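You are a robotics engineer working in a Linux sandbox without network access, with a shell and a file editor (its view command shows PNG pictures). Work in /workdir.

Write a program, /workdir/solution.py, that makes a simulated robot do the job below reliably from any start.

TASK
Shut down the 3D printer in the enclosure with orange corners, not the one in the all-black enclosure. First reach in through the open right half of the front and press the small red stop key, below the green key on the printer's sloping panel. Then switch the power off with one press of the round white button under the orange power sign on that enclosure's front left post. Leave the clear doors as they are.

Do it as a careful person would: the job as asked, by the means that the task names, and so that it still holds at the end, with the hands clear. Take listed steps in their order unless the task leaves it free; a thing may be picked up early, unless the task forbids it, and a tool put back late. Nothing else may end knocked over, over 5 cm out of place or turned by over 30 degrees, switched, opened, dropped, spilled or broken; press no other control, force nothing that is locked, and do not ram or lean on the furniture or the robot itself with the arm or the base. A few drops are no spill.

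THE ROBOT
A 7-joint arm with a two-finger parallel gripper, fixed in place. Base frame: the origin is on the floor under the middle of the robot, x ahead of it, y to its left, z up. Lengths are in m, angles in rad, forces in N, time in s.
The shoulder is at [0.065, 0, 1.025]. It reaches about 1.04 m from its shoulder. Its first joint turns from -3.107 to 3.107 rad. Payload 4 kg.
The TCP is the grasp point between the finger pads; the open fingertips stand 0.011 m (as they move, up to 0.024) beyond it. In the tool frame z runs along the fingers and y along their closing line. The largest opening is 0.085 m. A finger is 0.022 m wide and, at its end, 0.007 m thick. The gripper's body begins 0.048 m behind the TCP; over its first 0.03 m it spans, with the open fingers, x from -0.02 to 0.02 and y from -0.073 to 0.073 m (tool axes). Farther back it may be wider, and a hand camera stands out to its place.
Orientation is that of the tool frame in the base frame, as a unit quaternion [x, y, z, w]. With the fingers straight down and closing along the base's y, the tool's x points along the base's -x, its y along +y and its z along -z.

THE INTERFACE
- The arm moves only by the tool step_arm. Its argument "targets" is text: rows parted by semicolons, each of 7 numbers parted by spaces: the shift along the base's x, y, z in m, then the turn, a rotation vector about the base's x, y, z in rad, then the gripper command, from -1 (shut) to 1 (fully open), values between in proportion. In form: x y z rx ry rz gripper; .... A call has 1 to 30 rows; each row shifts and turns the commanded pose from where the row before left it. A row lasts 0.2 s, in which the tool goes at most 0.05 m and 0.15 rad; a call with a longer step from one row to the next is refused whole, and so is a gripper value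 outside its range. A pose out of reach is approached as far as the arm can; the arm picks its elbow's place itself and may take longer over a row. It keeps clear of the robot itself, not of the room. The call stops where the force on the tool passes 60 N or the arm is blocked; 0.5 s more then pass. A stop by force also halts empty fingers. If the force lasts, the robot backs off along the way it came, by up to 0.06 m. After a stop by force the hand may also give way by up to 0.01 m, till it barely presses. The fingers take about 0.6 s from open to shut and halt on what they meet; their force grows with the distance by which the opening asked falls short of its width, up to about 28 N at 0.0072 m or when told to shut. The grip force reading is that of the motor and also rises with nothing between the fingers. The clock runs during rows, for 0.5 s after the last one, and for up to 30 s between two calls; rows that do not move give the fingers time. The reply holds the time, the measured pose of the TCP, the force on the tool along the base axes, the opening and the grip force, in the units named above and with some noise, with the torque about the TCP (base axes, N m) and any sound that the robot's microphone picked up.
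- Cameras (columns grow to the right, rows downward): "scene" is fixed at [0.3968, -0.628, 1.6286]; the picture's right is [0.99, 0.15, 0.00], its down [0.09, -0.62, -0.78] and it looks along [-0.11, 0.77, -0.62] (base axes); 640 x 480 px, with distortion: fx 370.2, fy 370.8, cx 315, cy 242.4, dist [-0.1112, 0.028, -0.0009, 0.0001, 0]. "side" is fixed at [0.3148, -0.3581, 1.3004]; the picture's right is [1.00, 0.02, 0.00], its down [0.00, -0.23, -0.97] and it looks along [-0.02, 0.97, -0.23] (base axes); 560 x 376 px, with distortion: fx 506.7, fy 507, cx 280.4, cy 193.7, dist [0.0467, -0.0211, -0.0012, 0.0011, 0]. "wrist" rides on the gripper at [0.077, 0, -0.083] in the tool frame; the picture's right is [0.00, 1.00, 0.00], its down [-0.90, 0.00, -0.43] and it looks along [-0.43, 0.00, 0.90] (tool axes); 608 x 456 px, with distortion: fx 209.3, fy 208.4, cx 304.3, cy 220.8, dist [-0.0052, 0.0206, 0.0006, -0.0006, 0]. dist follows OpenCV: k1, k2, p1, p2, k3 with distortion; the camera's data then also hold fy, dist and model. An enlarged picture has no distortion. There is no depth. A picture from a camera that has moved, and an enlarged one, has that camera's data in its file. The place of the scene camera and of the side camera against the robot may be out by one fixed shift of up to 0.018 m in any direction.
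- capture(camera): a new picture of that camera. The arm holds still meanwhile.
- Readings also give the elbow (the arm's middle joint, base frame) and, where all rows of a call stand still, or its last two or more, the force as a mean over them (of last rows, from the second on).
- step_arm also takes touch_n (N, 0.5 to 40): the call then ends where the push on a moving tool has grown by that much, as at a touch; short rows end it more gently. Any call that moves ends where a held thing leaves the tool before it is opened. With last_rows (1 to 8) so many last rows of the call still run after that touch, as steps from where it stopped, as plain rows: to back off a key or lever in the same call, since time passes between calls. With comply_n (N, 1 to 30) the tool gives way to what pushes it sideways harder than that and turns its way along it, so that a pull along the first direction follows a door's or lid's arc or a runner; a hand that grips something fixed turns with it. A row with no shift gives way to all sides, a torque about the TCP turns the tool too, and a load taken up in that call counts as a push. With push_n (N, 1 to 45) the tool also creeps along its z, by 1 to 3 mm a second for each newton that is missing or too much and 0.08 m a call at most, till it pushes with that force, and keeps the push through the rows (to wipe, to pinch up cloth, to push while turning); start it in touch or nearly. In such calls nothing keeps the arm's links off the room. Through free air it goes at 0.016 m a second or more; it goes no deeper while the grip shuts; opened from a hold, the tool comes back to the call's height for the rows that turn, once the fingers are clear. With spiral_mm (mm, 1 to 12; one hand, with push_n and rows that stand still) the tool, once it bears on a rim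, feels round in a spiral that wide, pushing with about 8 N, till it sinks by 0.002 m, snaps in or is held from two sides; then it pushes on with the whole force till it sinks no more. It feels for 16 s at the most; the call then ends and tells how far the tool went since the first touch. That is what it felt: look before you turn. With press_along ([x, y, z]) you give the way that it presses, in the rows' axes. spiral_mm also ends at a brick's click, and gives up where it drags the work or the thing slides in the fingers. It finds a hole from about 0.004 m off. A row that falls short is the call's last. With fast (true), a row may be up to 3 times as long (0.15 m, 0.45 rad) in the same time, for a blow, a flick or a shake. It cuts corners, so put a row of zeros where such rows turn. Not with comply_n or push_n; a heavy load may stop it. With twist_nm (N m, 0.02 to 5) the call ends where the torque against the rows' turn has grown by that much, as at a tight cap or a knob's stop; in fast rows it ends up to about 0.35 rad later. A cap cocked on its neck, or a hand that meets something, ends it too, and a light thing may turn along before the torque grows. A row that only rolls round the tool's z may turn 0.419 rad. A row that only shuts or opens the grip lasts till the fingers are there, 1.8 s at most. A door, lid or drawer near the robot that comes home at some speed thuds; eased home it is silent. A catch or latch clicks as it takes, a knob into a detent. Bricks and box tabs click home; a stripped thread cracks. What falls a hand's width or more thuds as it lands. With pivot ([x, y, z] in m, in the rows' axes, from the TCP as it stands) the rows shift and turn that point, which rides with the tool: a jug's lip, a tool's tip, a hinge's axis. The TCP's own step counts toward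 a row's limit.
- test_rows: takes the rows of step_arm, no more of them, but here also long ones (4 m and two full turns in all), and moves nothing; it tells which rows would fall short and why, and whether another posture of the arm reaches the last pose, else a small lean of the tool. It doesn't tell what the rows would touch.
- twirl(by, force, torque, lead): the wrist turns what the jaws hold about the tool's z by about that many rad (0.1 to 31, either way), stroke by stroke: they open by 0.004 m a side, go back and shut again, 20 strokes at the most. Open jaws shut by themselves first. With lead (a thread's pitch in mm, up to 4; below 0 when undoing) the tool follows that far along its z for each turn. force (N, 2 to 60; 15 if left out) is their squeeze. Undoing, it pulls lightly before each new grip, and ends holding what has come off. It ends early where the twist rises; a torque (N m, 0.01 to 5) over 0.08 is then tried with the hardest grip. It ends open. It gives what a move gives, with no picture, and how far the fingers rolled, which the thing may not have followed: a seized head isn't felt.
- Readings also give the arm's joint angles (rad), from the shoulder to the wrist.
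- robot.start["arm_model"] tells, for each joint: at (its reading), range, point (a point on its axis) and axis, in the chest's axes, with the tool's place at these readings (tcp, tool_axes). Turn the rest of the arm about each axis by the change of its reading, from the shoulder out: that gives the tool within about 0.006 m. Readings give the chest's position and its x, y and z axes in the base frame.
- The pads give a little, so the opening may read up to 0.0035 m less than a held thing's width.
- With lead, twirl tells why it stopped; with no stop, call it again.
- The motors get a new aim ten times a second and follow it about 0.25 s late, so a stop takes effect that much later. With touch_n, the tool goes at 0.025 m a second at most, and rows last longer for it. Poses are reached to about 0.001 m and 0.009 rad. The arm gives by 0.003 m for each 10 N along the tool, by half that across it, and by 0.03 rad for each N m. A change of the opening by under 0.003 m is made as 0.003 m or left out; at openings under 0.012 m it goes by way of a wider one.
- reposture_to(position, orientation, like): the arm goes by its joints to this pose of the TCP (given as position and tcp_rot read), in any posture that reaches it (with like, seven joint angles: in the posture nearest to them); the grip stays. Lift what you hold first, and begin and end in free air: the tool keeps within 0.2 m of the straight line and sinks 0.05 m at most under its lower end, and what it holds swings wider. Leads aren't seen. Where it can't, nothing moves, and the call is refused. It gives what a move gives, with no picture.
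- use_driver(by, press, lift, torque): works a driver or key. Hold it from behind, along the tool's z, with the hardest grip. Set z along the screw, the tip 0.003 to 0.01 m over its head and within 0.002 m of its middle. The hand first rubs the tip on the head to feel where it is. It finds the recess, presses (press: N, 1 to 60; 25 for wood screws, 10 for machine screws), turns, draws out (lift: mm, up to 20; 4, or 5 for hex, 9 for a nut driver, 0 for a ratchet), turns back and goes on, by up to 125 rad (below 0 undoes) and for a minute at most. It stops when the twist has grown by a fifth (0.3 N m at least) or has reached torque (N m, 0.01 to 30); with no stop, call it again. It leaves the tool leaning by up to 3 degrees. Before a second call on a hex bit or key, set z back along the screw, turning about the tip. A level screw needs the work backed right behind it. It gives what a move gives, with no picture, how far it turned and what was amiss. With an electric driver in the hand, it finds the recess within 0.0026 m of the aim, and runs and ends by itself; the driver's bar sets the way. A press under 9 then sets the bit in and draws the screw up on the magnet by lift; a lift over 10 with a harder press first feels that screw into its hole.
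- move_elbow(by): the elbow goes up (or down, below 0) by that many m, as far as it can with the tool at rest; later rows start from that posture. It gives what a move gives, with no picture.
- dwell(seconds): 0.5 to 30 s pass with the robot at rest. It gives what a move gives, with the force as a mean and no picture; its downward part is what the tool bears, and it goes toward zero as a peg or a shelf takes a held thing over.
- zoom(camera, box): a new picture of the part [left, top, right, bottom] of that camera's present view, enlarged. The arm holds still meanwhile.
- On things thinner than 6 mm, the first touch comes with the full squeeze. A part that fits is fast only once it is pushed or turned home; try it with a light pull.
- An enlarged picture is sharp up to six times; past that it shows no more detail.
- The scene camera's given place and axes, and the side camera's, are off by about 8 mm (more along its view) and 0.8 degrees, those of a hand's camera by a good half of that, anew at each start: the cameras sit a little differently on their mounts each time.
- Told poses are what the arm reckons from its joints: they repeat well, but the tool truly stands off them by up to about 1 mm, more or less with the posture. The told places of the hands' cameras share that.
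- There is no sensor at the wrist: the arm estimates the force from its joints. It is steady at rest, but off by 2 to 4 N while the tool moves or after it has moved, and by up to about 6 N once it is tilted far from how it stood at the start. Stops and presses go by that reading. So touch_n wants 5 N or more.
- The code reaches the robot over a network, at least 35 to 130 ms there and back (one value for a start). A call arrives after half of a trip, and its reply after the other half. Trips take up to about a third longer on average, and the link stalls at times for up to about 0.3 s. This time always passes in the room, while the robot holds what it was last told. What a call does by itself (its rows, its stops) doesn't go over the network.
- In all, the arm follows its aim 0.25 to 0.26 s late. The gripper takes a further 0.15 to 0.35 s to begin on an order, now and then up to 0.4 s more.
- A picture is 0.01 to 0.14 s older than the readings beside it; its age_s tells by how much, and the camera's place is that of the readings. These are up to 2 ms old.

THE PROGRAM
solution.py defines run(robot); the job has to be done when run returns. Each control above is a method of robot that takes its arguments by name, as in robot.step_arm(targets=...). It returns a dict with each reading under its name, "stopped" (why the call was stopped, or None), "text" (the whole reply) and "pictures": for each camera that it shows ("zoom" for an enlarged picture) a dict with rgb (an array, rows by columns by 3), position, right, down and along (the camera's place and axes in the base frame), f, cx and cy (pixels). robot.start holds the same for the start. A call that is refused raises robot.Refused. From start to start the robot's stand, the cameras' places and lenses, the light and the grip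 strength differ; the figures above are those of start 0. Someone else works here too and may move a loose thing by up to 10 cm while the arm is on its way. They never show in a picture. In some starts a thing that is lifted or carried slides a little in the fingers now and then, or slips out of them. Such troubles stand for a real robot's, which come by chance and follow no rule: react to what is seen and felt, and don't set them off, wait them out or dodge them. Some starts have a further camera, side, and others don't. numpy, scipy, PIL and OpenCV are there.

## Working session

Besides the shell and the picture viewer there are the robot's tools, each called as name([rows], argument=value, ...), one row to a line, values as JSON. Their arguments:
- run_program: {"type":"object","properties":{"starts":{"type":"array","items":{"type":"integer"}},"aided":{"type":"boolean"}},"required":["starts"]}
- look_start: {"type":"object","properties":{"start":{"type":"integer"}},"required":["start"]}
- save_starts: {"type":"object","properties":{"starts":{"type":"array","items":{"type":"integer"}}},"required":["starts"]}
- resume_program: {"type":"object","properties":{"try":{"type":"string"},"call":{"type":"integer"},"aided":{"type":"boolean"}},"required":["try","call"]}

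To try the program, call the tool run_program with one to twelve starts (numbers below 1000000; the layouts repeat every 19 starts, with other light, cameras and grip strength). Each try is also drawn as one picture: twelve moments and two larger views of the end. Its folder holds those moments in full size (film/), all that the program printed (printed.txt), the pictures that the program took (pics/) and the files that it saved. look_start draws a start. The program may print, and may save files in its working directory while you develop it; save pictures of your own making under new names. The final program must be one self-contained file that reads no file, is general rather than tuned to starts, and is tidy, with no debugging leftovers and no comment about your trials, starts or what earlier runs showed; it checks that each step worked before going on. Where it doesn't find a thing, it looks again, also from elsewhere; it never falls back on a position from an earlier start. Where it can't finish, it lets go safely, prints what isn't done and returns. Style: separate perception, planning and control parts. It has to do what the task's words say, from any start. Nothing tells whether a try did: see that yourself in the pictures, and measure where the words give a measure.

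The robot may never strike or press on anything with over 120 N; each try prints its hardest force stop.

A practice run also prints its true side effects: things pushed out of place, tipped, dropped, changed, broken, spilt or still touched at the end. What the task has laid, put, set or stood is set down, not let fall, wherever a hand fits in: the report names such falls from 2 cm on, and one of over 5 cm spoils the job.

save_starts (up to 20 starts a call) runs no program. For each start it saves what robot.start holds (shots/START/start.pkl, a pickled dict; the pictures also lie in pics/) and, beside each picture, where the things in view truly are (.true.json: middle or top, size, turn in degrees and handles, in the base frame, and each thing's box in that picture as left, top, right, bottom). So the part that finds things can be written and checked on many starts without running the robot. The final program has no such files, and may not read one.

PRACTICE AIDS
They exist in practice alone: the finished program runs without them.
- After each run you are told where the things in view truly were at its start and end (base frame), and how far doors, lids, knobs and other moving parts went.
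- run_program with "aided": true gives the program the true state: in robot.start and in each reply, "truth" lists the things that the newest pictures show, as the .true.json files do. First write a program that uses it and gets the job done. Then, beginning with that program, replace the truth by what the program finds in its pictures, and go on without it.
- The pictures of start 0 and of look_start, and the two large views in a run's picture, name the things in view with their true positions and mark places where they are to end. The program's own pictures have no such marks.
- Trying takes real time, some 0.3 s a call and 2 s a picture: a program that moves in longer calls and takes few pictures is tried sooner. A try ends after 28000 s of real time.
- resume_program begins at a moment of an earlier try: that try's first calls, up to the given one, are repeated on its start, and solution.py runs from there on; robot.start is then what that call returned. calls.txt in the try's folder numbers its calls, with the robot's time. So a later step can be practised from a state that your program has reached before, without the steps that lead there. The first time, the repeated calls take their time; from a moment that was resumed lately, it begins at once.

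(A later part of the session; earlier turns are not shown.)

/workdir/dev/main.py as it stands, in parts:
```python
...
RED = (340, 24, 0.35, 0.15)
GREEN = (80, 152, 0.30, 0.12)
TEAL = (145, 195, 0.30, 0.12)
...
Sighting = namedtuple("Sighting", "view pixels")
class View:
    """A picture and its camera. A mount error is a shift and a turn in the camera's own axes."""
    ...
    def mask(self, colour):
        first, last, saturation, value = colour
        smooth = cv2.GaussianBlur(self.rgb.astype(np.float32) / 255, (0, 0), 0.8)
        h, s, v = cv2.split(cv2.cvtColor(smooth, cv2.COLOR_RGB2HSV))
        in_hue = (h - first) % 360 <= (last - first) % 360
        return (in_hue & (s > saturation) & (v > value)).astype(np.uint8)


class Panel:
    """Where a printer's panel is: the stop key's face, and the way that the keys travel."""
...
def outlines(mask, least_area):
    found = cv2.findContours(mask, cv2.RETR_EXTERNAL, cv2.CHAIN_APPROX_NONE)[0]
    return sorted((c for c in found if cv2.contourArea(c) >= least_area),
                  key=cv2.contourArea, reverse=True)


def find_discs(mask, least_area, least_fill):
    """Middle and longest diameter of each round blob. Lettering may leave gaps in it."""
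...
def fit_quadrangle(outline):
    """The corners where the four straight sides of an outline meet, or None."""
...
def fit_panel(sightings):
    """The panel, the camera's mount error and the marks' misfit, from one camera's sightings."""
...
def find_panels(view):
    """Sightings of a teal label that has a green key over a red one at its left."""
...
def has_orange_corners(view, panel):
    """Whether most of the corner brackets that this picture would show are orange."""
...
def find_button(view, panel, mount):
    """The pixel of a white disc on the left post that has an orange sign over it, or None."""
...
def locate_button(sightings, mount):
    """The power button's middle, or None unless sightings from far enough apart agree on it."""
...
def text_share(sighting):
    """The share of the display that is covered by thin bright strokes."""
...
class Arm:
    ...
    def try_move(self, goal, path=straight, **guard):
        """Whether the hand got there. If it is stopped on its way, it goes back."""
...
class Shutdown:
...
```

save_starts(starts=[280,281,282,283,284,285,286,287,288,289,290,291,292,293,294,295,296,297,298,299])

```text
shots/280: start.pkl, pics/000_scene.true.json, pics/000_wrist.true.json, pics/000_side.true.json
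shots/281: start.pkl, pics/000_scene.true.json, pics/000_wrist.true.json, pics/000_side.true.json
shots/282: start.pkl, pics/000_scene.true.json, pics/000_wrist.true.json, pics/000_side.true.json
shots/283: start.pkl, pics/000_scene.true.json, pics/000_wrist.true.json, pics/000_side.true.json
shots/284: start.pkl, pics/000_scene.true.json, pics/000_wrist.true.json, pics/000_side.true.json
shots/285: start.pkl, pics/000_scene.true.json, pics/000_wrist.true.json, pics/000_side.true.json
shots/286: start.pkl, pics/000_scene.true.json, pics/000_wrist.true.json, pics/000_side.true.json
shots/287: start.pkl, pics/000_scene.true.json, pics/000_wrist.true.json, pics/000_side.true.json
shots/288: start.pkl, pics/000_scene.true.json, pics/000_wrist.true.json, pics/000_side.true.json
shots/289: start.pkl, pics/000_scene.true.json, pics/000_wrist.true.json, pics/000_side.true.json
shots/290: start.pkl, pics/000_scene.true.json, pics/000_wrist.true.json, pics/000_side.true.json
shots/291: start.pkl, pics/000_scene.true.json, pics/000_wrist.true.json, pics/000_side.true.json
shots/292: start.pkl, pics/000_scene.true.json, pics/000_wrist.true.json, pics/000_side.true.json
shots/293: start.pkl, pics/000_scene.true.json, pics/000_wrist.true.json, pics/000_side.true.json
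shots/294: start.pkl, pics/000_scene.true.json, pics/000_wrist.true.json, pics/000_side.true.json
shots/295: start.pkl, pics/000_scene.true.json, pics/000_wrist.true.json, pics/000_side.true.json
shots/296: start.pkl, pics/000_scene.true.json, pics/000_wrist.true.json, pics/000_side.true.json
shots/297: start.pkl, pics/000_scene.true.json, pics/000_wrist.true.json, pics/000_side.true.json
shots/298: start.pkl, pics/000_scene.true.json, pics/000_wrist.true.json, pics/000_side.true.json
shots/299: start.pkl, pics/000_scene.true.json, pics/000_wrist.true.json, pics/000_side.true.json
```

```bash
cd /workdir; cat > dev/stats.py <<'EOF'
import pickle, json, glob, sys, numpy as np
sys.path.insert(0,'/workdir/dev')
from main import *
import main
rows=[]; names={}
for i in list(range(19))+list(range(200,300)):
    s=pickle.load(open(f'shots/{i}/start.pkl','rb'))
    w=s['pictures']['wrist']; im=w['rgb'].astype(float)
    p=np.array(s['position'])
    key=None
    for c in s['pictures']:
        T=json.load(open(f'shots/{i}/pics/000_{c}.true.json'))
        T=T if isinstance(T,list) else T.get('things',T)
        for t in T:
            names[t['name']]=names.get(t['name'],0)+1
            if t['name']=='orange enclosure printer stop key': key=t['handles'][0]
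    P=Panel(np.array(key),np.pi/4)
    PB=Panel(np.array(key)+[.567,-.52,.045],np.pi/4)
    oc=[(has_orange_corners(View(s['pictures'][c]),P),has_orange_corners(View(s['pictures'][c]),PB)) for c in ('scene','side')]
    m=im.reshape(-1,3).mean(0); g=im.mean(2)
    noise=np.median(np.abs(g-cv2.GaussianBlur(g,(0,0),1)))
    sharp=np.percentile(np.abs(cv2.Laplacian(cv2.GaussianBlur(g,(0,0),.7),-1)),99.5)/np.percentile(np.hypot(*np.gradient(cv2.GaussianBlur(g,(0,0),2))),99.5)
    rows.append((i,m.mean(),m[0]/m[1],m[2]/m[1],noise,sharp,w['f'],np.hypot(*p[:2]),np.degrees(np.arctan2(p[1],p[0])),p[2],key[0],key[1],oc[0][0],oc[1][0],oc[0][1] or oc[1][1],np.linalg.norm(np.array(w['position'])-p)))
R=np.array(rows,float); np.save('/tmp/R.npy',R)
for k,n in enumerate('bright r/g b/g noise sharp f radius az z'.split(),1):
    o=np.argsort(R[:,k]); print(n,[(int(R[j,0]),round(R[j,k],2)) for j in o[:3]],'...',[(int(R[j,0]),round(R[j,k],2)) for j in o[-3:]])
print('layouts',np.unique(R[:,10:12].round(2),axis=0).tolist())
print('scene no corners',R[R[:,12]==0,0]); print('side no corners',R[R[:,13]==0,0]); print('black has corners',R[R[:,14]==1,0]); print('cam dist',R[:,15].min(),R[:,15].max())
EOF
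python3 dev/stats.py 2>&1 | sed 's/np.float64//g'
```

```text
Traceback (most recent call last):
  File "/workdir/dev/stats.py", line 18, in <module>
    PB=Panel(np.array(key)+[.567,-.52,.045],np.pi/4)
             ~~~~~~~~~~~~~^~~~~~~~~~~~~~~~~
TypeError: unsupported operand type(s) for +: 'NoneType' and 'float'
```

```bash
cd /workdir; python3 - <<'EOF'
s=open('dev/stats.py').read()
s=s.replace("    P=Panel(np.array(key),np.pi/4)","    if key is None: print('no key in view',i); continue\n    P=Panel(np.array(key),np.pi/4)")
open('dev/stats.py','w').write(s)
EOF
python3 dev/stats.py 2>&1 | sed 's/np.float64//g'
```

```text
no key in view 246
bright [(220, (58.01)), (255, (59.7)), (4, (59.89))] ... [(6, (106.22)), (265, (111.37)), (233, (116.92))]
r/g [(293, (1.04)), (261, (1.05)), (272, (1.05))] ... [(258, (1.23)), (244, (1.24)), (277, (1.24))]
b/g [(200, (0.79)), (256, (0.79)), (288, (0.8))] ... [(293, (0.92)), (227, (0.92)), (262, (0.94))]
noise [(10, (0.49)), (268, (0.52)), (238, (0.54))] ... [(298, (1.46)), (260, (1.48)), (209, (1.54))]
sharp [(221, (1.02)), (216, (1.05)), (278, (1.07))] ... [(294, (2.55)), (220, (2.61)), (282, (2.72))]
f [(0, (209.3)), (1, (209.3)), (2, (209.3))] ... [(297, (209.3)), (298, (209.3)), (299, (209.3))]
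radius [(227, (0.38)), (278, (0.38)), (277, (0.38))] ... [(294, (0.46)), (220, (0.46)), (269, (0.46))]
az [(276, (-2.6)), (230, (-0.14)), (18, (1.45))] ... [(241, (91.2)), (286, (92.45)), (252, (95.86))]
z [(229, (1.15)), (9, (1.15)), (8, (1.15))] ... [(200, (1.23)), (225, (1.25)), (247, (1.26))]
layouts [[0.5, 0.38], [0.54, 0.34], [0.57, 0.3], [0.57, 0.38]]
scene no corners [209.]
side no corners [  3. 201. 204. 236. 238. 247. 260. 264. 287.]
black has corners []
cam dist 0.11209219419745518 0.11385591772059976
```

run_program(starts=[246,220,233,277,293,209,221,252,247,269])

```text
start 246: the program ran to its end; ended at 70 s after 67 calls; force stops 0; side effects: none; picture: runs/022_start246/film.png
truly, at the start (base frame, m): orange enclosure power button middle [0.292, 0.542, 0.979], slid to -0.0 (shut 0.0, open 0.003); orange enclosure left door middle [0.392, 0.448, 1.146], turned to 0.0 degrees (shut 0.0, open 130.0); orange enclosure printer dial middle [0.454, 0.432, 0.969], turned to -50.0 degrees (shut -50.0, open 50.0)
truly, at the end (base frame, m): orange enclosure printer stop key middle [0.537, 0.342, 0.958], slid to -0.0 (shut 0.0, open 0.002); orange enclosure power button middle [0.292, 0.542, 0.979], slid to -0.0 (shut 0.0, open 0.003); orange enclosure left door middle [0.392, 0.448, 1.146], turned to 0.0 degrees (shut 0.0, open 130.0); orange enclosure right door middle [0.604, 0.107, 1.146], turned to 121.0 degrees (shut 0.0, open 130.0); orange enclosure printer dial middle [0.454, 0.432, 0.969], turned to -50.0 degrees (shut -50.0, open 50.0); orange enclosure printer start key middle [0.547, 0.352, 0.974], slid to -0.0 (shut 0.0, open 0.002)
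truly, parts that move: orange enclosure power button slides from 0 (shut) to 3 (open) mm: -0 at the start, -0 to 3 on the way, -0 at the end; orange enclosure left door turns from 0 (shut) to 130 (open) degrees: 0 at the start, 0 to 0 on the way, 0 at the end; orange enclosure printer dial turns from -50 (shut) to 50 (open) degrees: -50 at the start, -50 to -50 on the way, -50 at the end; orange enclosure printer stop key slides from 0 (shut) to 2 (open) mm: -0 at the start, -0 to 2 on the way, -0 at the end; orange enclosure right door turns from 0 (shut) to 130 (open) degrees: 121 at the start, 121 to 121 on the way, 121 at the end; orange enclosure printer start key slides from 0 (shut) to 2 (open) mm: -0 at the start, -0 to -0 on the way, -0 at the end; 0.25 mm nozzle case lid turns from 0 (shut) to 150 (open) degrees: -0 at the start, -0 to -0 on the way, -0 at the end; orange tool drawer slides from 0 (shut) to 160 (open) mm: 0 at the start, 0 to 0 on the way, 0 at the end
The stop key was pressed and the power is off.
scene,side cand[0.54, 0.326, 0.961] y44 True key[0.5361, 0.3414, 0.9588] y45.0 d43.2 True <click 16N> txt0.20 but[0.2895, 0.5423, 0.9816] <click 10N> txt0.00 elbow v<-0.37 door>0.41 z>1.39 J [1.2, 0.5, 0.8, 2.4, 2.0, 1.6, 2.2]

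start 220: the program ran to its end; ended at 63 s after 65 calls; force stops 0; side effects: none; picture: runs/022_start220/film.png
truly, at the start (base frame, m): orange enclosure printer stop key middle [0.537, 0.342, 0.958], slid to -0.0 (shut 0.0, open 0.002); orange enclosure power button middle [0.292, 0.542, 0.979], slid to -0.0 (shut 0.0, open 0.003); orange enclosure left door middle [0.392, 0.448, 1.146], turned to 0.0 degrees (shut 0.0, open 130.0); orange enclosure printer dial middle [0.454, 0.432, 0.969], turned to -50.0 degrees (shut -50.0, open 50.0); orange enclosure printer start key middle [0.547, 0.352, 0.974], slid to -0.0 (shut 0.0, open 0.002); orange enclosure right door middle [0.604, 0.107, 1.146], turned to 121.0 degrees (shut 0.0, open 130.0); orange nozzle drawer middle [0.479, 0.487, 0.84], slid to 0.0 (shut 0.0, open 0.16); blue cable clamp middle [0.651, 0.534, 1.005], turned -37.0 degrees; orange tool drawer middle [0.606, 0.361, 0.84], slid to 0.0 (shut 0.0, open 0.16); orange enclosure print head middle [0.732, 0.481, 1.062], slid to 0.078 (shut -0.11, open 0.11); unfinished blue print middle [0.72, 0.461, 0.998], turned -40.0 degrees; filament feed tube middle [0.773, 0.435, 1.242]
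truly, at the end (base frame, m): orange enclosure printer stop key middle [0.537, 0.342, 0.958], slid to -0.0 (shut 0.0, open 0.002); orange enclosure power button middle [0.292, 0.542, 0.979], slid to -0.0 (shut 0.0, open 0.003); orange enclosure left door middle [0.392, 0.448, 1.146], turned to 0.0 degrees (shut 0.0, open 130.0); orange enclosure right door middle [0.604, 0.107, 1.146], turned to 121.0 degrees (shut 0.0, open 130.0); orange enclosure printer dial middle [0.454, 0.432, 0.969], turned to -50.0 degrees (shut -50.0, open 50.0); orange enclosure printer start key middle [0.547, 0.352, 0.974], slid to -0.0 (shut 0.0, open 0.002)
truly, parts that move: orange enclosure printer stop key slides from 0 (shut) to 2 (open) mm: -0 at the start, -0 to 2 on the way, -0 at the end; orange enclosure power button slides from 0 (shut) to 3 (open) mm: -0 at the start, -0 to 3 on the way, -0 at the end; orange enclosure left door turns from 0 (shut) to 130 (open) degrees: 0 at the start, 0 to 0 on the way, 0 at the end; orange enclosure printer dial turns from -50 (shut) to 50 (open) degrees: -50 at the start, -50 to -50 on the way, -50 at the end; orange enclosure printer start key slides from 0 (shut) to 2 (open) mm: -0 at the start, -0 to -0 on the way, -0 at the end; orange enclosure right door turns from 0 (shut) to 130 (open) degrees: 121 at the start, 121 to 121 on the way, 121 at the end; orange nozzle drawer slides from 0 (shut) to 160 (open) mm: 0 at the start, 0 to 0 on the way, 0 at the end; orange tool drawer slides from 0 (shut) to 160 (open) mm: 0 at the start, 0 to 0 on the way, 0 at the end
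The stop key was pressed and the power is off.
scene,side cand[0.532, 0.334, 0.968] y45 True key[0.5388, 0.3439, 0.9565] y44.9 d43.0 True <click 24N> txt0.19 but[0.2916, 0.5457, 0.9785] <click 18N> txt0.00 elbow v<-0.37 door>0.40 z>1.39 J [1.2, 0.6, 0.8, 2.4, 2.0, 1.7, 2.3]

start 233: the program ran to its end; ended at 61 s after 66 calls; force stops 0; side effects: none; picture: runs/022_start233/film.png
truly, at the start (base frame, m): orange enclosure printer stop key middle [0.501, 0.377, 0.958], slid to -0.0 (shut 0.0, open 0.002); orange enclosure power button middle [0.256, 0.578, 0.979], slid to -0.0 (shut 0.0, open 0.003); orange enclosure left door middle [0.357, 0.483, 1.146], turned to 0.0 degrees (shut 0.0, open 130.0); orange enclosure printer dial middle [0.419, 0.467, 0.969], turned to -50.0 degrees (shut -50.0, open 50.0); orange enclosure printer start key middle [0.512, 0.388, 0.974], slid to -0.0 (shut 0.0, open 0.002)
truly, at the end (base frame, m): orange enclosure printer stop key middle [0.501, 0.377, 0.958], slid to -0.0 (shut 0.0, open 0.002); orange enclosure power button middle [0.256, 0.578, 0.979], slid to -0.0 (shut 0.0, open 0.003); orange enclosure left door middle [0.357, 0.483, 1.146], turned to 0.0 degrees (shut 0.0, open 130.0); orange enclosure right door middle [0.568, 0.143, 1.146], turned to 121.0 degrees (shut 0.0, open 130.0); orange enclosure printer dial middle [0.419, 0.467, 0.969], turned to -50.0 degrees (shut -50.0, open 50.0); orange enclosure printer start key middle [0.512, 0.388, 0.974], slid to -0.0 (shut 0.0, open 0.002)
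truly, parts that move: orange enclosure printer stop key slides from 0 (shut) to 2 (open) mm: -0 at the start, -0 to 2 on the way, -0 at the end; orange enclosure power button slides from 0 (shut) to 3 (open) mm: -0 at the start, -0 to 3 on the way, -0 at the end; orange enclosure left door turns from 0 (shut) to 130 (open) degrees: 0 at the start, 0 to 0 on the way, 0 at the end; orange enclosure printer dial turns from -50 (shut) to 50 (open) degrees: -50 at the start, -50 to -50 on the way, -50 at the end; orange enclosure printer start key slides from 0 (shut) to 2 (open) mm: -0 at the start, -0 to -0 on the way, -0 at the end; 0.25 mm nozzle case lid turns from 0 (shut) to 150 (open) degrees: -0 at the start, -0 to -0 on the way, -0 at the end; 0.4 mm nozzle case lid turns from 0 (shut) to 150 (open) degrees: -0 at the start, -0 to -0 on the way, -0 at the end; orange enclosure right door turns from 0 (shut) to 130 (open) degrees: 121 at the start, 121 to 121 on the way, 121 at the end
The stop key was pressed and the power is off.
scene,side cand[0.518, 0.369, 0.986] y45 True key[0.5005, 0.3788, 0.9581] y44.8 d43.2 True <click 19N> txt0.20 but[0.2543, 0.5797, 0.9803] <click 15N> txt0.00 elbow v<-0.32 door>0.32 z>1.35 J [1.1, 0.7, 1.4, 2.3, 2.0, 1.7, 1.7]

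start 277: the program ran to its end; ended at 61 s after 67 calls; force stops 0; side effects: none; picture: runs/022_start277/film.png
truly, at the start (base frame, m): orange enclosure printer stop key middle [0.537, 0.342, 0.958], slid to -0.0 (shut 0.0, open 0.002); orange enclosure power button middle [0.292, 0.542, 0.979], slid to -0.0 (shut 0.0, open 0.003); orange enclosure left door middle [0.392, 0.448, 1.146], turned to 0.0 degrees (shut 0.0, open 130.0); orange enclosure printer dial middle [0.454, 0.432, 0.969], turned to -50.0 degrees (shut -50.0, open 50.0)
truly, at the end (base frame, m): orange enclosure printer stop key middle [0.537, 0.342, 0.958], slid to -0.0 (shut 0.0, open 0.002); orange enclosure power button middle [0.292, 0.542, 0.979], slid to -0.0 (shut 0.0, open 0.003); orange enclosure left door middle [0.392, 0.448, 1.146], turned to 0.0 degrees (shut 0.0, open 130.0); orange enclosure right door middle [0.604, 0.107, 1.146], turned to 121.0 degrees (shut 0.0, open 130.0); orange enclosure printer dial middle [0.454, 0.432, 0.969], turned to -50.0 degrees (shut -50.0, open 50.0); orange enclosure printer start key middle [0.547, 0.352, 0.974], slid to -0.0 (shut 0.0, open 0.002)
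truly, parts that move: orange enclosure printer stop key slides from 0 (shut) to 2 (open) mm: -0 at the start, -0 to 2 on the way, -0 at the end; orange enclosure power button slides from 0 (shut) to 3 (open) mm: -0 at the start, -0 to 3 on the way, -0 at the end; orange enclosure left door turns from 0 (shut) to 130 (open) degrees: 0 at the start, 0 to 0 on the way, 0 at the end; orange enclosure printer dial turns from -50 (shut) to 50 (open) degrees: -50 at the start, -50 to -50 on the way, -50 at the end; 0.25 mm nozzle case lid turns from 0 (shut) to 150 (open) degrees: -0 at the start, -0 to -0 on the way, -0 at the end; orange enclosure right door turns from 0 (shut) to 130 (open) degrees: 121 at the start, 121 to 121 on the way, 121 at the end; orange enclosure printer start key slides from 0 (shut) to 2 (open) mm: -0 at the start, -0 to -0 on the way, -0 at the end; 0.4 mm nozzle case lid turns from 0 (shut) to 150 (open) degrees: -0 at the start, -0 to -0 on the way, -0 at the end
The stop key was pressed and the power is off.
scene,side cand[0.51, 0.343, 0.964] y45 True key[0.5345, 0.3419, 0.9597] y45.1 d43.2 True <click 16N> txt0.19 but[0.2886, 0.542, 0.9825] <click 10N> txt0.00 elbow v<-0.37 door>0.41 z>1.39 J [1.3, 0.5, 0.7, 2.4, 2.0, 1.7, 2.1]

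start 293: the program ran to its end; ended at 65 s after 66 calls; force stops 0; side effects: none; picture: runs/022_start293/film.png
truly, at the start (base frame, m): orange enclosure printer stop key middle [0.572, 0.377, 0.958], slid to -0.0 (shut 0.0, open 0.002); orange enclosure power button middle [0.327, 0.578, 0.979], slid to -0.0 (shut 0.0, open 0.003); orange enclosure left door middle [0.427, 0.483, 1.146], turned to 0.0 degrees (shut 0.0, open 130.0); orange enclosure printer dial middle [0.49, 0.467, 0.969], turned to -50.0 degrees (shut -50.0, open 50.0); orange enclosure right door middle [0.639, 0.143, 1.146], turned to 121.0 degrees (shut 0.0, open 130.0); orange enclosure printer start key middle [0.583, 0.388, 0.974], slid to -0.0 (shut 0.0, open 0.002)
truly, at the end (base frame, m): orange enclosure printer stop key middle [0.572, 0.377, 0.958], slid to -0.0 (shut 0.0, open 0.002); orange enclosure power button middle [0.327, 0.578, 0.979], slid to -0.0 (shut 0.0, open 0.003); orange enclosure left door middle [0.427, 0.483, 1.146], turned to 0.0 degrees (shut 0.0, open 130.0); orange enclosure right door middle [0.639, 0.143, 1.146], turned to 121.0 degrees (shut 0.0, open 130.0); orange enclosure printer dial middle [0.49, 0.467, 0.969], turned to -50.0 degrees (shut -50.0, open 50.0); orange enclosure printer start key middle [0.583, 0.388, 0.974], slid to -0.0 (shut 0.0, open 0.002)
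truly, parts that move: orange enclosure printer stop key slides from 0 (shut) to 2 (open) mm: -0 at the start, -0 to 2 on the way, -0 at the end; orange enclosure power button slides from 0 (shut) to 3 (open) mm: -0 at the start, -0 to 3 on the way, -0 at the end; orange enclosure left door turns from 0 (shut) to 130 (open) degrees: 0 at the start, 0 to 0 on the way, 0 at the end; orange enclosure printer dial turns from -50 (shut) to 50 (open) degrees: -50 at the start, -50 to -50 on the way, -50 at the end; orange enclosure right door turns from 0 (shut) to 130 (open) degrees: 121 at the start, 121 to 121 on the way, 121 at the end; orange enclosure printer start key slides from 0 (shut) to 2 (open) mm: -0 at the start, -0 to -0 on the way, -0 at the end; orange tool drawer slides from 0 (shut) to 160 (open) mm: 0 at the start, 0 to 0 on the way, 0 at the end; orange nozzle drawer slides from 0 (shut) to 160 (open) mm: 0 at the start, 0 to 0 on the way, 0 at the end
The stop key was pressed and the power is off.
scene,side cand[0.563, 0.342, 0.956] y44 True key[0.5714, 0.3754, 0.9591] y44.8 d42.8 True <click 13N> txt0.23 but[0.3255, 0.5764, 0.981] <click 10N> txt0.00 elbow v<-0.36 door>0.35 z>1.34 J [1.1, 0.7, 2.2, 2.3, 2.1, 1.8, 2.4]

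start 209: the program ran to its end; ended at 61 s after 66 calls; force stops 0; side effects: none; picture: runs/022_start209/film.png
truly, at the start (base frame, m): orange enclosure printer stop key middle [0.572, 0.377, 0.958], slid to -0.0 (shut 0.0, open 0.002); orange enclosure power button middle [0.327, 0.578, 0.979], slid to -0.0 (shut 0.0, open 0.003); orange enclosure left door middle [0.427, 0.483, 1.146], turned to 0.0 degrees (shut 0.0, open 130.0); orange enclosure printer dial middle [0.49, 0.467, 0.969], turned to -50.0 degrees (shut -50.0, open 50.0); orange enclosure printer start key middle [0.583, 0.388, 0.974], slid to -0.0 (shut 0.0, open 0.002)
truly, at the end (base frame, m): orange enclosure printer stop key middle [0.572, 0.377, 0.958], slid to -0.0 (shut 0.0, open 0.002); orange enclosure power button middle [0.327, 0.578, 0.979], slid to -0.0 (shut 0.0, open 0.003); orange enclosure left door middle [0.427, 0.483, 1.146], turned to 0.0 degrees (shut 0.0, open 130.0); orange enclosure right door middle [0.639, 0.143, 1.146], turned to 121.0 degrees (shut 0.0, open 130.0); orange enclosure printer dial middle [0.49, 0.467, 0.969], turned to -50.0 degrees (shut -50.0, open 50.0); orange enclosure printer start key middle [0.583, 0.388, 0.974], slid to -0.0 (shut 0.0, open 0.002)
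truly, parts that move: orange enclosure printer stop key slides from 0 (shut) to 2 (open) mm: -0 at the start, -0 to 2 on the way, -0 at the end; orange enclosure power button slides from 0 (shut) to 3 (open) mm: -0 at the start, -0 to 3 on the way, -0 at the end; orange enclosure left door turns from 0 (shut) to 130 (open) degrees: 0 at the start, 0 to 0 on the way, 0 at the end; orange enclosure printer dial turns from -50 (shut) to 50 (open) degrees: -50 at the start, -50 to -50 on the way, -50 at the end; orange enclosure printer start key slides from 0 (shut) to 2 (open) mm: -0 at the start, -0 to -0 on the way, -0 at the end; 0.25 mm nozzle case lid turns from 0 (shut) to 150 (open) degrees: -0 at the start, -0 to -0 on the way, -0 at the end; 0.4 mm nozzle case lid turns from 0 (shut) to 150 (open) degrees: -0 at the start, -0 to -0 on the way, -0 at the end; orange enclosure right door turns from 0 (shut) to 130 (open) degrees: 121 at the start, 121 to 121 on the way, 121 at the end
The stop key was pressed and the power is off.
scene,side cand[0.599, 0.351, 0.976] y44 True key[0.5726, 0.3774, 0.9583] y44.9 d43.1 True <click 19N> txt0.20 but[0.327, 0.5781, 0.9806] <click 13N> txt0.00 elbow v<-0.36 door>0.35 z>1.34 J [0.8, 0.7, 2.2, 2.3, 2.1, 1.7, 2.5]

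start 221: the program ran to its end; ended at 62 s after 67 calls; force stops 0; side effects: none; picture: runs/022_start221/film.png
truly, at the start (base frame, m): orange enclosure printer stop key middle [0.572, 0.377, 0.958], slid to -0.0 (shut 0.0, open 0.002); orange enclosure power button middle [0.327, 0.578, 0.979], slid to -0.0 (shut 0.0, open 0.003); orange enclosure left door middle [0.427, 0.483, 1.146], turned to 0.0 degrees (shut 0.0, open 130.0); orange enclosure printer dial middle [0.49, 0.467, 0.969], turned to -50.0 degrees (shut -50.0, open 50.0); orange enclosure printer start key middle [0.583, 0.388, 0.974], slid to -0.0 (shut 0.0, open 0.002)
truly, at the end (base frame, m): orange enclosure printer stop key middle [0.572, 0.377, 0.958], slid to -0.0 (shut 0.0, open 0.002); orange enclosure power button middle [0.327, 0.578, 0.979], slid to -0.0 (shut 0.0, open 0.003); orange enclosure left door middle [0.427, 0.483, 1.146], turned to 0.0 degrees (shut 0.0, open 130.0); orange enclosure right door middle [0.639, 0.143, 1.146], turned to 121.0 degrees (shut 0.0, open 130.0); orange enclosure printer dial middle [0.49, 0.467, 0.969], turned to -50.0 degrees (shut -50.0, open 50.0); orange enclosure printer start key middle [0.583, 0.388, 0.974], slid to -0.0 (shut 0.0, open 0.002)
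truly, parts that move: orange enclosure printer stop key slides from 0 (shut) to 2 (open) mm: -0 at the start, -0 to 2 on the way, -0 at the end; orange enclosure power button slides from 0 (shut) to 3 (open) mm: -0 at the start, -0 to 3 on the way, -0 at the end; orange enclosure left door turns from 0 (shut) to 130 (open) degrees: 0 at the start, 0 to 0 on the way, 0 at the end; orange enclosure printer dial turns from -50 (shut) to 50 (open) degrees: -50 at the start, -50 to -50 on the way, -50 at the end; orange enclosure printer start key slides from 0 (shut) to 2 (open) mm: -0 at the start, -0 to -0 on the way, -0 at the end; orange enclosure right door turns from 0 (shut) to 130 (open) degrees: 121 at the start, 121 to 121 on the way, 121 at the end; 0.4 mm nozzle case lid turns from 0 (shut) to 150 (open) degrees: -0 at the start, -0 to -0 on the way, -0 at the end; 0.25 mm nozzle case lid turns from 0 (shut) to 150 (open) degrees: -0 at the start, -0 to -0 on the way, -0 at the end
The stop key was pressed and the power is off.
scene,side cand[0.576, 0.381, 0.973] y44 True key[0.5713, 0.3779, 0.9579] y44.7 d43.1 True <click 16N> txt0.23 but[0.3245, 0.5772, 0.9807] <click 10N> txt0.00 elbow v<-0.36 door>0.35 z>1.35 J [1.1, 0.7, 2.2, 2.2, 2.1, 1.7, 2.4]

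start 252: the program ran to its end; ended at 64 s after 66 calls; force stops 0; side effects: none; picture: runs/022_start252/film.png
truly, at the start (base frame, m): orange enclosure printer stop key middle [0.501, 0.377, 0.958], slid to -0.0 (shut 0.0, open 0.002); orange enclosure power button middle [0.256, 0.578, 0.979], slid to -0.0 (shut 0.0, open 0.003); orange enclosure left door middle [0.357, 0.483, 1.146], turned to 0.0 degrees (shut 0.0, open 130.0)
truly, at the end (base frame, m): orange enclosure printer stop key middle [0.501, 0.377, 0.958], slid to -0.0 (shut 0.0, open 0.002); orange enclosure power button middle [0.256, 0.578, 0.979], slid to -0.0 (shut 0.0, open 0.003); orange enclosure left door middle [0.357, 0.483, 1.146], turned to 0.0 degrees (shut 0.0, open 130.0); orange enclosure right door middle [0.568, 0.143, 1.146], turned to 121.0 degrees (shut 0.0, open 130.0); orange enclosure printer dial middle [0.419, 0.467, 0.969], turned to -50.0 degrees (shut -50.0, open 50.0); orange enclosure printer start key middle [0.512, 0.388, 0.974], slid to -0.0 (shut 0.0, open 0.002)
truly, parts that move: orange enclosure printer stop key slides from 0 (shut) to 2 (open) mm: -0 at the start, -0 to 2 on the way, -0 at the end; orange enclosure power button slides from 0 (shut) to 3 (open) mm: -0 at the start, -0 to 3 on the way, -0 at the end; orange enclosure left door turns from 0 (shut) to 130 (open) degrees: 0 at the start, 0 to 0 on the way, 0 at the end; orange enclosure right door turns from 0 (shut) to 130 (open) degrees: 121 at the start, 121 to 121 on the way, 121 at the end; orange enclosure printer dial turns from -50 (shut) to 50 (open) degrees: -50 at the start, -50 to -50 on the way, -50 at the end; orange enclosure printer start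 key slides from 0 (shut) to 2 (open) mm: -0 at the start, -0 to -0 on the way, -0 at the end; orange tool drawer slides from 0 (shut) to 160 (open) mm: 0 at the start, 0 to 0 on the way, 0 at the end; orange nozzle drawer slides from 0 (shut) to 160 (open) mm: 0 at the start, 0 to 0 on the way, 0 at the end
The stop key was pressed and the power is off.
scene,side cand[0.478, 0.364, 0.978] y45 True key[0.5005, 0.3768, 0.9585] y45.0 d43.1 True <click 17N> txt0.21 but[0.2545, 0.5774, 0.9809] <click 10N> txt0.00 elbow v<-0.32 door>0.26 z>1.34 J [1.0, 0.7, 2.4, 2.3, 2.0, 1.8, 1.9]

start 247: the program ran to its end; ended at 62 s after 69 calls; force stops 0; side effects: none; picture: runs/022_start247/film.png
truly, at the start (base frame, m): orange enclosure printer stop key middle [0.572, 0.377, 0.958], slid to -0.0 (shut 0.0, open 0.002); orange enclosure power button middle [0.327, 0.578, 0.979], slid to -0.0 (shut 0.0, open 0.003); orange enclosure right door middle [0.639, 0.142, 1.146], turned to 121.0 degrees (shut 0.0, open 130.0); orange enclosure left door middle [0.428, 0.483, 1.146], turned to 0.0 degrees (shut 0.0, open 130.0); orange enclosure printer dial middle [0.49, 0.467, 0.969], turned to -50.0 degrees (shut -50.0, open 50.0)
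truly, at the end (base frame, m): orange enclosure printer stop key middle [0.572, 0.377, 0.958], slid to -0.0 (shut 0.0, open 0.002); orange enclosure power button middle [0.327, 0.578, 0.979], slid to -0.0 (shut 0.0, open 0.003); orange enclosure left door middle [0.428, 0.483, 1.146], turned to 0.0 degrees (shut 0.0, open 130.0); orange enclosure right door middle [0.639, 0.142, 1.146], turned to 121.0 degrees (shut 0.0, open 130.0); orange enclosure printer dial middle [0.49, 0.467, 0.969], turned to -50.0 degrees (shut -50.0, open 50.0); orange enclosure printer start key middle [0.583, 0.388, 0.974], slid to -0.0 (shut 0.0, open 0.002)
truly, parts that move: orange enclosure printer stop key slides from 0 (shut) to 2 (open) mm: -0 at the start, -0 to 2 on the way, -0 at the end; orange enclosure power button slides from 0 (shut) to 3 (open) mm: -0 at the start, -0 to 3 on the way, -0 at the end; orange enclosure right door turns from 0 (shut) to 130 (open) degrees: 121 at the start, 121 to 121 on the way, 121 at the end; orange enclosure left door turns from 0 (shut) to 130 (open) degrees: 0 at the start, 0 to 0 on the way, 0 at the end; orange enclosure printer dial turns from -50 (shut) to 50 (open) degrees: -50 at the start, -50 to -50 on the way, -50 at the end; orange enclosure printer start key slides from 0 (shut) to 2 (open) mm: -0 at the start, -0 to -0 on the way, -0 at the end; 0.4 mm nozzle case lid turns from 0 (shut) to 150 (open) degrees: -0 at the start, -0 to -0 on the way, -0 at the end; orange tool drawer slides from 0 (shut) to 160 (open) mm: 0 at the start, 0 to 0 on the way, 0 at the end
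The stop key was pressed and the power is off.
scene,side cand[1.144, -0.163, 1.02] y46 False cand[0.57, 0.362, 0.971] y45 True key[0.5734, 0.3778, 0.9564] y44.9 d43.1 True <click 22N> txt0.22 but[0.3263, 0.5786, 0.9792] <click 13N> txt0.00 elbow v<-0.36 door>0.36 z>1.34 J [0.8, 0.7, 2.2, 2.3, 2.1, 2.0, 2.5]

start 269: the program ran to its end; ended at 67 s after 66 calls; force stops 0; side effects: none; picture: runs/022_start269/film.png
truly, at the start (base frame, m): orange enclosure printer stop key middle [0.537, 0.342, 0.958], slid to -0.0 (shut 0.0, open 0.002); orange enclosure power button middle [0.292, 0.542, 0.979], slid to -0.0 (shut 0.0, open 0.003); orange enclosure left door middle [0.392, 0.448, 1.146], turned to 0.0 degrees (shut 0.0, open 130.0); orange enclosure printer dial middle [0.454, 0.432, 0.969], turned to -50.0 degrees (shut -50.0, open 50.0); orange enclosure printer start key middle [0.547, 0.352, 0.974], slid to -0.0 (shut 0.0, open 0.002); orange enclosure right door middle [0.604, 0.107, 1.146], turned to 121.0 degrees (shut 0.0, open 130.0); orange enclosure light key middle [0.648, 0.292, 1.347], slid to -0.0 (shut 0.0, open 0.002); orange nozzle drawer middle [0.479, 0.487, 0.84], slid to 0.0 (shut 0.0, open 0.16); blue cable clamp middle [0.651, 0.534, 1.005], turned -37.0 degrees; orange tool drawer middle [0.606, 0.361, 0.84], slid to 0.0 (shut 0.0, open 0.16); orange enclosure print head middle [0.732, 0.481, 1.062], slid to 0.078 (shut -0.11, open 0.11); unfinished blue print middle [0.72, 0.461, 0.998], turned -40.0 degrees; filament feed tube middle [0.773, 0.435, 1.242]
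truly, at the end (base frame, m): orange enclosure printer stop key middle [0.537, 0.342, 0.958], slid to -0.0 (shut 0.0, open 0.002); orange enclosure power button middle [0.292, 0.542, 0.979], slid to -0.0 (shut 0.0, open 0.003); orange enclosure left door middle [0.392, 0.448, 1.146], turned to 0.0 degrees (shut 0.0, open 130.0); orange enclosure right door middle [0.604, 0.107, 1.146], turned to 121.0 degrees (shut 0.0, open 130.0); orange enclosure printer dial middle [0.454, 0.432, 0.969], turned to -50.0 degrees (shut -50.0, open 50.0); orange enclosure printer start key middle [0.547, 0.352, 0.974], slid to -0.0 (shut 0.0, open 0.002); orange enclosure light key middle [0.648, 0.292, 1.347], slid to -0.0 (shut 0.0, open 0.002); hex key middle [0.574, 0.331, 0.833], turned -41.0 degrees
truly, parts that move: orange enclosure printer stop key slides from 0 (shut) to 2 (open) mm: -0 at the start, -0 to 2 on the way, -0 at the end; orange enclosure power button slides from 0 (shut) to 3 (open) mm: -0 at the start, -0 to 3 on the way, -0 at the end; orange enclosure left door turns from 0 (shut) to 130 (open) degrees: 0 at the start, 0 to 0 on the way, 0 at the end; orange enclosure printer dial turns from -50 (shut) to 50 (open) degrees: -50 at the start, -50 to -50 on the way, -50 at the end; orange enclosure printer start key slides from 0 (shut) to 2 (open) mm: -0 at the start, -0 to -0 on the way, -0 at the end; orange enclosure right door turns from 0 (shut) to 130 (open) degrees: 121 at the start, 121 to 121 on the way, 121 at the end; orange enclosure light key slides from 0 (shut) to 2 (open) mm: -0 at the start, -0 to -0 on the way, -0 at the end; orange nozzle drawer slides from 0 (shut) to 160 (open) mm: 0 at the start, 0 to 0 on the way, 0 at the end
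The stop key was pressed and the power is off.
scene,side cand[0.529, 0.316, 0.961] y44 True key[0.5359, 0.3418, 0.9574] y45.2 d41.4 True <click 19N> txt0.23 but[0.2889, 0.5419, 0.9805] <click 10N> txt0.00 elbow v<-0.37 door>0.41 z>1.39 J [1.3, 0.5, 1.1, 2.4, 2.1, 1.7, 2.2]
```

```bash
cd /workdir; cat > dev/perturb.py <<'EOF'
import json, glob, sys, re, numpy as np
sys.path.insert(0,'/workdir/dev')
from main import *
from multiprocessing import Pool
def load(f):
    d=json.load(open(f[:-4]+'.json')); d['rgb']=cv2.imread(f)[:,:,::-1].copy(); return d
rng=np.random.default_rng(0)
PERT={'none':lambda a:a,'dark.6':lambda a:a*.6,'dark.45':lambda a:a*.45,'bright1.4':lambda a:a*1.4,'warm':lambda a:a*[1.12,1,.85],'cool':lambda a:a*[.88,1,1.15],
 'green':lambda a:a*[.92,1.08,.92],'magenta':lambda a:a*[1.08,.92,1.08],'blur':lambda a:cv2.GaussianBlur(a,(0,0),1.5),'noise':lambda a:a+rng.normal(0,7,a.shape),'haze':lambda a:a*.8+30}
def one(d):
    fs=sorted(glob.glob(d+'/pics/*.png')); out={}
    first=[i for i,f in enumerate(fs) if 'wrist' in f and '000_' not in f][0]
    fs=fs[first:]
    zooms=[f for f in fs if 'zoom' in f]; posts=[f for i,f in enumerate(fs) if 'wrist' in f and 'zoom' not in fs[i+1]]
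    ref=None
    for n,p in PERT.items():
        def V(f):
            x=load(f); x['rgb']=np.clip(p(x['rgb'].astype(np.float32)),0,255).astype(np.uint8); return View(x)
        S=[find_panels(V(f)) for f in zooms]
        good=[s[0] for s in S[:5] if s]
        if len(good)>=2:
            P,mount,mis=fit_panel(good)
            if ref is None: ref=(P,mount)
            e=np.linalg.norm(np.cross(P.key-ref[0].key,P.travel))
        else: e=mis=np.nan
        sb=[]
        for f in posts:
            v=V(f); px=find_button(v,*ref)
            if px is not None: sb.append(Sighting(v,px))
        b=locate_button(sb,ref[1])
        if n=='none': b0=b
        out[n]=(len(good)<5,len(good)<4,e*1e3,mis*1e3,b is None,np.nan if b is None else 1e3*np.linalg.norm(b-b0),text_share(S[5][0]) if S[5] else np.nan,text_share(S[6][0]) if S[6] else np.nan)
    return out
if __name__=='__main__':
    ds=sorted(glob.glob('runs/011_*')+glob.glob('runs/016_*')+glob.glob('runs/022_*'))
    R=Pool(4).map(one,ds); print(len(ds),'runs')
    for n in PERT:
        a=np.array([r[n] for r in R],float)
        print('%-10s <5:%2d <4:%2d keyshift %.1f misfit %.2f | nobutton %2d shift %.1f | lit>%.2f dark<%.3f unseen %d'%(n,a[:,0].sum(),a[:,1].sum(),np.nanmax(a[:,2]),np.nanmax(a[:,3]),a[:,4].sum(),np.nanmax(a[:,5]),np.nanmin(a[:,6]),np.nanmax(a[:,7]),np.isnan(a[:,6:]).sum()))
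EOF
nproc; OMP_NUM_THREADS=1 timeout 550 python3 dev/perturb.py 2>&1 | tail -20
```

```text
2
26 runs
none       <5: 0 <4: 0 keyshift 0.0 misfit 0.43 | nobutton  0 shift 0.0 | lit>0.18 dark<0.000 unseen 0
dark.6     <5: 0 <4: 0 keyshift 0.1 misfit 0.43 | nobutton  0 shift 1.3 | lit>0.15 dark<0.000 unseen 0
dark.45    <5: 0 <4: 0 keyshift 0.2 misfit 0.43 | nobutton  0 shift 3.3 | lit>0.08 dark<0.000 unseen 0
bright1.4  <5: 2 <4: 1 keyshift 0.2 misfit 0.43 | nobutton  0 shift 8.8 | lit>0.20 dark<0.000 unseen 2
warm       <5: 0 <4: 0 keyshift 0.6 misfit 0.54 | nobutton  0 shift 0.7 | lit>0.18 dark<0.000 unseen 0
cool       <5: 5 <4: 4 keyshift 0.3 misfit 0.45 | nobutton  0 shift 8.9 | lit>0.18 dark<0.000 unseen 0
green      <5: 2 <4: 1 keyshift 0.3 misfit 0.46 | nobutton  0 shift 8.8 | lit>0.18 dark<0.000 unseen 0
magenta    <5: 6 <4: 0 keyshift 0.3 misfit 0.44 | nobutton  0 shift 0.7 | lit>0.18 dark<0.000 unseen 0
blur       <5: 0 <4: 0 keyshift 0.2 misfit 0.45 | nobutton  0 shift 1.3 | lit>0.13 dark<0.000 unseen 0
noise      <5: 0 <4: 0 keyshift 0.1 misfit 0.44 | nobutton  0 shift 0.3 | lit>0.19 dark<0.000 unseen 0
haze       <5: 0 <4: 0 keyshift 0.2 misfit 0.44 | nobutton  1 shift 0.6 | lit>0.17 dark<0.000 unseen 0
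```

```bash
cd /workdir; cat > dev/fault.py <<'EOF'

_N = {'mp': 0, 'mb': 0}
_mp2, _mb2, _run2 = Shutdown.measure_panel, Shutdown.measure_button, run
def mp2(self, o):
    r = _mp2(self, o); _N['mp'] += 1
    if _N['mp'] == 1: return False                                   # looks disagree
    if _N['mp'] == 2: self.panel = Panel(self.panel.key - 0.03 * self.panel.travel, self.panel.yaw, self.panel.dip)   # falls short
    return r
def mb2(self, p):
    _N['mb'] += 1
    if _N['mb'] == 1:
        _mb2(self, p[:1]); [self.arm.try_move(q) for q in p[1:]]; return None     # never seen
    r = _mb2(self, p)
    return r - 0.03 * self.panel.inward if _N['mb'] == 2 else r - 0.012 * self.panel.inward
Shutdown.measure_panel, Shutdown.measure_button = mp2, mb2
def run(robot):
    _N.update(mp=0, mb=0); _run2(robot)
EOF
cat dev/main.py dev/dbg.py dev/fault.py > solution.py; python3 -c "import solution"
```

```text
(no output)
```

run_program(starts=[24,25], aided=true)

```text
start 24: the program ran to its end; ended at 162 s after 169 calls; force stops 0; side effects: none; picture: runs/023_start24/film.png
truly, at the start (base frame, m): orange enclosure printer stop key middle [0.501, 0.377, 0.958], slid to -0.0 (shut 0.0, open 0.002); orange enclosure power button middle [0.256, 0.578, 0.979], slid to -0.0 (shut 0.0, open 0.003); orange enclosure left door middle [0.357, 0.483, 1.146], turned to 0.0 degrees (shut 0.0, open 130.0); orange enclosure printer dial middle [0.419, 0.467, 0.969], turned to -50.0 degrees (shut -50.0, open 50.0)
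truly, at the end (base frame, m): orange enclosure printer stop key middle [0.501, 0.377, 0.958], slid to -0.0 (shut 0.0, open 0.002); orange enclosure power button middle [0.256, 0.578, 0.979], slid to -0.0 (shut 0.0, open 0.003); orange enclosure left door middle [0.357, 0.483, 1.146], turned to 0.0 degrees (shut 0.0, open 130.0); orange enclosure right door middle [0.568, 0.142, 1.146], turned to 121.0 degrees (shut 0.0, open 130.0); orange enclosure printer dial middle [0.419, 0.467, 0.969], turned to -50.0 degrees (shut -50.0, open 50.0); orange enclosure printer start key middle [0.512, 0.388, 0.974], slid to -0.0 (shut 0.0, open 0.002)
truly, parts that move: orange enclosure printer stop key slides from 0 (shut) to 2 (open) mm: -0 at the start, -0 to 2 on the way, -0 at the end; orange enclosure power button slides from 0 (shut) to 3 (open) mm: -0 at the start, -0 to 3 on the way, -0 at the end; orange enclosure left door turns from 0 (shut) to 130 (open) degrees: 0 at the start, 0 to 0 on the way, 0 at the end; orange enclosure printer dial turns from -50 (shut) to 50 (open) degrees: -50 at the start, -50 to -50 on the way, -50 at the end; orange enclosure right door turns from 0 (shut) to 130 (open) degrees: 121 at the start, 121 to 121 on the way, 121 at the end; orange enclosure printer start key slides from 0 (shut) to 2 (open) mm: -0 at the start, -0 to -0 on the way, -0 at the end; 0.4 mm nozzle case lid turns from 0 (shut) to 150 (open) degrees: -0 at the start, -0 to -0 on the way, -0 at the end; orange tool drawer slides from 0 (shut) to 160 (open) mm: 0 at the start, 0 to 0 on the way, 0 at the end
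The stop key was pressed and the power is off.
scene,side cand[0.493, 0.357, 0.963] y45 True key[0.5023, 0.3755, 0.9586] y44.8 d43.0 True key[0.5028, 0.3758, 0.9582] y44.9 d43.1 True key[0.5019, 0.375, 0.9592] y44.7 d42.9 True <click 15N> txt0.22 butNone txt0.22 but[0.2565, 0.5765, 0.9802] txt0.21 but[0.2561, 0.5766, 0.9803] <click 7N> txt0.00 elbow v<-0.32 door>0.26 z>1.34 J [1.2, 0.7, 2.4, 2.3, 2.0, 1.8, 1.9]

start 25: the program ran to its end; ended at 166 s after 170 calls; force stops 0; side effects: none; picture: runs/023_start25/film.png
truly, at the start (base frame, m): orange enclosure printer stop key middle [0.572, 0.306, 0.958], slid to -0.0 (shut 0.0, open 0.002); orange enclosure power button middle [0.327, 0.507, 0.979], slid to -0.0 (shut 0.0, open 0.003); orange enclosure left door middle [0.428, 0.412, 1.146], turned to 0.0 degrees (shut 0.0, open 130.0)
truly, at the end (base frame, m): orange enclosure printer stop key middle [0.572, 0.306, 0.958], slid to -0.0 (shut 0.0, open 0.002); orange enclosure power button middle [0.327, 0.507, 0.979], slid to -0.0 (shut 0.0, open 0.003); orange enclosure left door middle [0.428, 0.412, 1.146], turned to 0.0 degrees (shut 0.0, open 130.0); orange enclosure right door middle [0.639, 0.072, 1.146], turned to 121.0 degrees (shut 0.0, open 130.0); orange enclosure printer dial middle [0.49, 0.396, 0.969], turned to -50.0 degrees (shut -50.0, open 50.0); orange enclosure printer start key middle [0.583, 0.317, 0.974], slid to -0.0 (shut 0.0, open 0.002); orange enclosure light key middle [0.683, 0.256, 1.347], slid to -0.0 (shut 0.0, open 0.002)
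truly, parts that move: orange enclosure printer stop key slides from 0 (shut) to 2 (open) mm: -0 at the start, -0 to 2 on the way, -0 at the end; orange enclosure power button slides from 0 (shut) to 3 (open) mm: -0 at the start, -0 to 3 on the way, -0 at the end; orange enclosure left door turns from 0 (shut) to 130 (open) degrees: 0 at the start, 0 to 0 on the way, 0 at the end; orange enclosure right door turns from 0 (shut) to 130 (open) degrees: 121 at the start, 121 to 121 on the way, 121 at the end; orange enclosure printer start key slides from 0 (shut) to 2 (open) mm: -0 at the start, -0 to -0 on the way, -0 at the end; orange enclosure printer dial turns from -50 (shut) to 50 (open) degrees: -50 at the start, -50 to -50 on the way, -50 at the end; orange enclosure light key slides from 0 (shut) to 2 (open) mm: -0 at the start, -0 to -0 on the way, -0 at the end; 0.4 mm nozzle case lid turns from 0 (shut) to 150 (open) degrees: -0 at the start, -0 to -0 on the way, -0 at the end
The stop key was pressed and the power is off.
scene,side cand[0.573, 0.277, 0.973] y45 True key[0.5731, 0.3061, 0.9576] y44.7 d43.1 True key[0.5729, 0.3059, 0.9582] y44.9 d43.3 True key[0.5731, 0.306, 0.9581] y44.7 d43.1 True <click 20N> txt0.20 butNone txt0.20 but[0.3259, 0.5058, 0.9807] txt0.20 but[0.3261, 0.506, 0.9807] <click 6N> txt0.00 elbow v<-0.32 door>0.35 z>1.28 J [1.3, 0.9, 2.4, 2.4, 2.1, 1.8, 2.4]
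```

```bash
cd /workdir; cat > dev/perturb2.py <<'EOF'
from perturb import *
ds=sorted(glob.glob('runs/011_*')+glob.glob('runs/016_*')+glob.glob('runs/022_*'))
tiles=[]
for d in ds:
    fs=sorted(glob.glob(d+'/pics/*.png'))
    first=[i for i,f in enumerate(fs) if 'wrist' in f and '000_' not in f][0]; fs=fs[first:]
    zooms=[f for f in fs if 'zoom' in f]; posts=[f for i,f in enumerate(fs) if 'wrist' in f and 'zoom' not in fs[i+1]]
    def V(f,p):
        x=load(f); x['rgb']=np.clip(p(x['rgb'].astype(np.float32)),0,255).astype(np.uint8); return View(x)
    S=[find_panels(V(f,PERT['none']))[0] for f in zooms[:5]]
    P,mount,_=fit_panel(S)
    for f in posts:
        p0=find_button(V(f,PERT['none']),P,mount)
        v=V(f,PERT['cool']); p1=find_button(v,P,mount)
        if p1 is None or np.linalg.norm(p1-p0)>1.2:
            print('button',f,p0,p1); c=p0.astype(int); im=cv2.resize(v.rgb[c[1]-50:c[1]+50,c[0]-50:c[0]+50,::-1],(400,400))
            for q,col in((p0,(0,255,0)),(p1,(0,0,255))): cv2.circle(im,tuple(((q-c+50.5)*4).astype(int)),4,col,-1)
            tiles.append(im)
    for n in ('cool','green','bright1.4','magenta'):
      for f,s in zip(zooms,S):
        v=V(f,PERT[n])
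        if not find_panels(v):
            hsv=cv2.cvtColor(cv2.GaussianBlur(v.rgb.astype(np.float32)/255,(0,0),2),cv2.COLOR_RGB2HSV)
            at=lambda q: hsv[int(q[1]),int(q[0])].round(2).tolist()
            up=(s.pixels[1]-s.pixels[0]); side=np.array([up[1],-up[0]])*.2
            print(n,f[5:],'red %.0f %.2f'%tuple(at(s.pixels[0]+side)[:2]),'green %.0f %.2f'%tuple(at(s.pixels[1]+side)[:2]),'teal %.0f %.2f'%tuple(at(s.pixels[2]*.9+s.pixels[4]*.1)[:2]),[len(find_discs(v.mask(c),15,.3)) for c in (RED,GREEN)],[fit_quadrangle(o) is not None for o in outlines(v.mask(TEAL),200)][:2])
            break
if tiles: cv2.imwrite('/tmp/m.png',np.hstack(tiles[:4]))
EOF
OMP_NUM_THREADS=1 timeout 550 python3 dev/perturb2.py 2>&1 | tail -40
```

```text
button runs/011_start19/pics/047_wrist.png [296.45873984 120.74247967] [292.92596006 118.41397849]
cool 011_start19/pics/024_zoom.png red 230 0.07 green 160 0.44 teal 185 0.81 [0, 0] [True, False]
magenta 011_start21/pics/035_zoom.png red 339 0.25 green 130 0.13 teal 178 0.68 [5, 0] [True, True]
magenta 011_start27/pics/031_zoom.png red 343 0.27 green 124 0.09 teal 182 0.69 [1, 0] [True, True]
button runs/016_start51/pics/049_wrist.png [301.23900534 114.58405261] [297.95438269 112.40230422]
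green 022_start209/pics/025_zoom.png red 67 0.16 green 126 0.41 teal 162 0.80 [0, 5] [True, True]
cool 022_start233/pics/025_zoom.png red 189 0.09 green 155 0.36 teal 180 0.78 [0, 1] [True, False]
green 022_start233/pics/012_zoom.png red 32 0.47 green 126 0.52 teal 171 0.80 [0, 1] [True, True]
bright1.4 022_start233/pics/025_zoom.png red 38 0.02 green 155 0.07 teal 180 0.64 [1, 0] [True, False]
magenta 022_start233/pics/030_zoom.png red 324 0.13 green 141 0.10 teal 185 0.70 [2, 0] [True, True]
cool 022_start246/pics/027_zoom.png red 267 0.05 green 159 0.44 teal 184 0.81 [1, 0] [True, False]
cool 022_start247/pics/033_zoom.png red 245 0.07 green 159 0.34 teal 183 0.78 [1, 1] [True, False]
bright1.4 022_start247/pics/033_zoom.png red 36 0.02 green 135 0.09 teal 180 0.67 [1, 0] [True, True]
magenta 022_start247/pics/033_zoom.png red 332 0.21 green 133 0.11 teal 185 0.71 [1, 0] [True, True]
magenta 022_start252/pics/030_zoom.png red 335 0.22 green 128 0.14 teal 183 0.71 [3, 0] [True, True]
magenta 022_start277/pics/031_zoom.png red 348 0.30 green 109 0.10 teal 181 0.69 [5, 0] [True, True]
cool 022_start293/pics/025_zoom.png red 305 0.11 green 161 0.42 teal 185 0.82 [1, 0] [True, False]
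```

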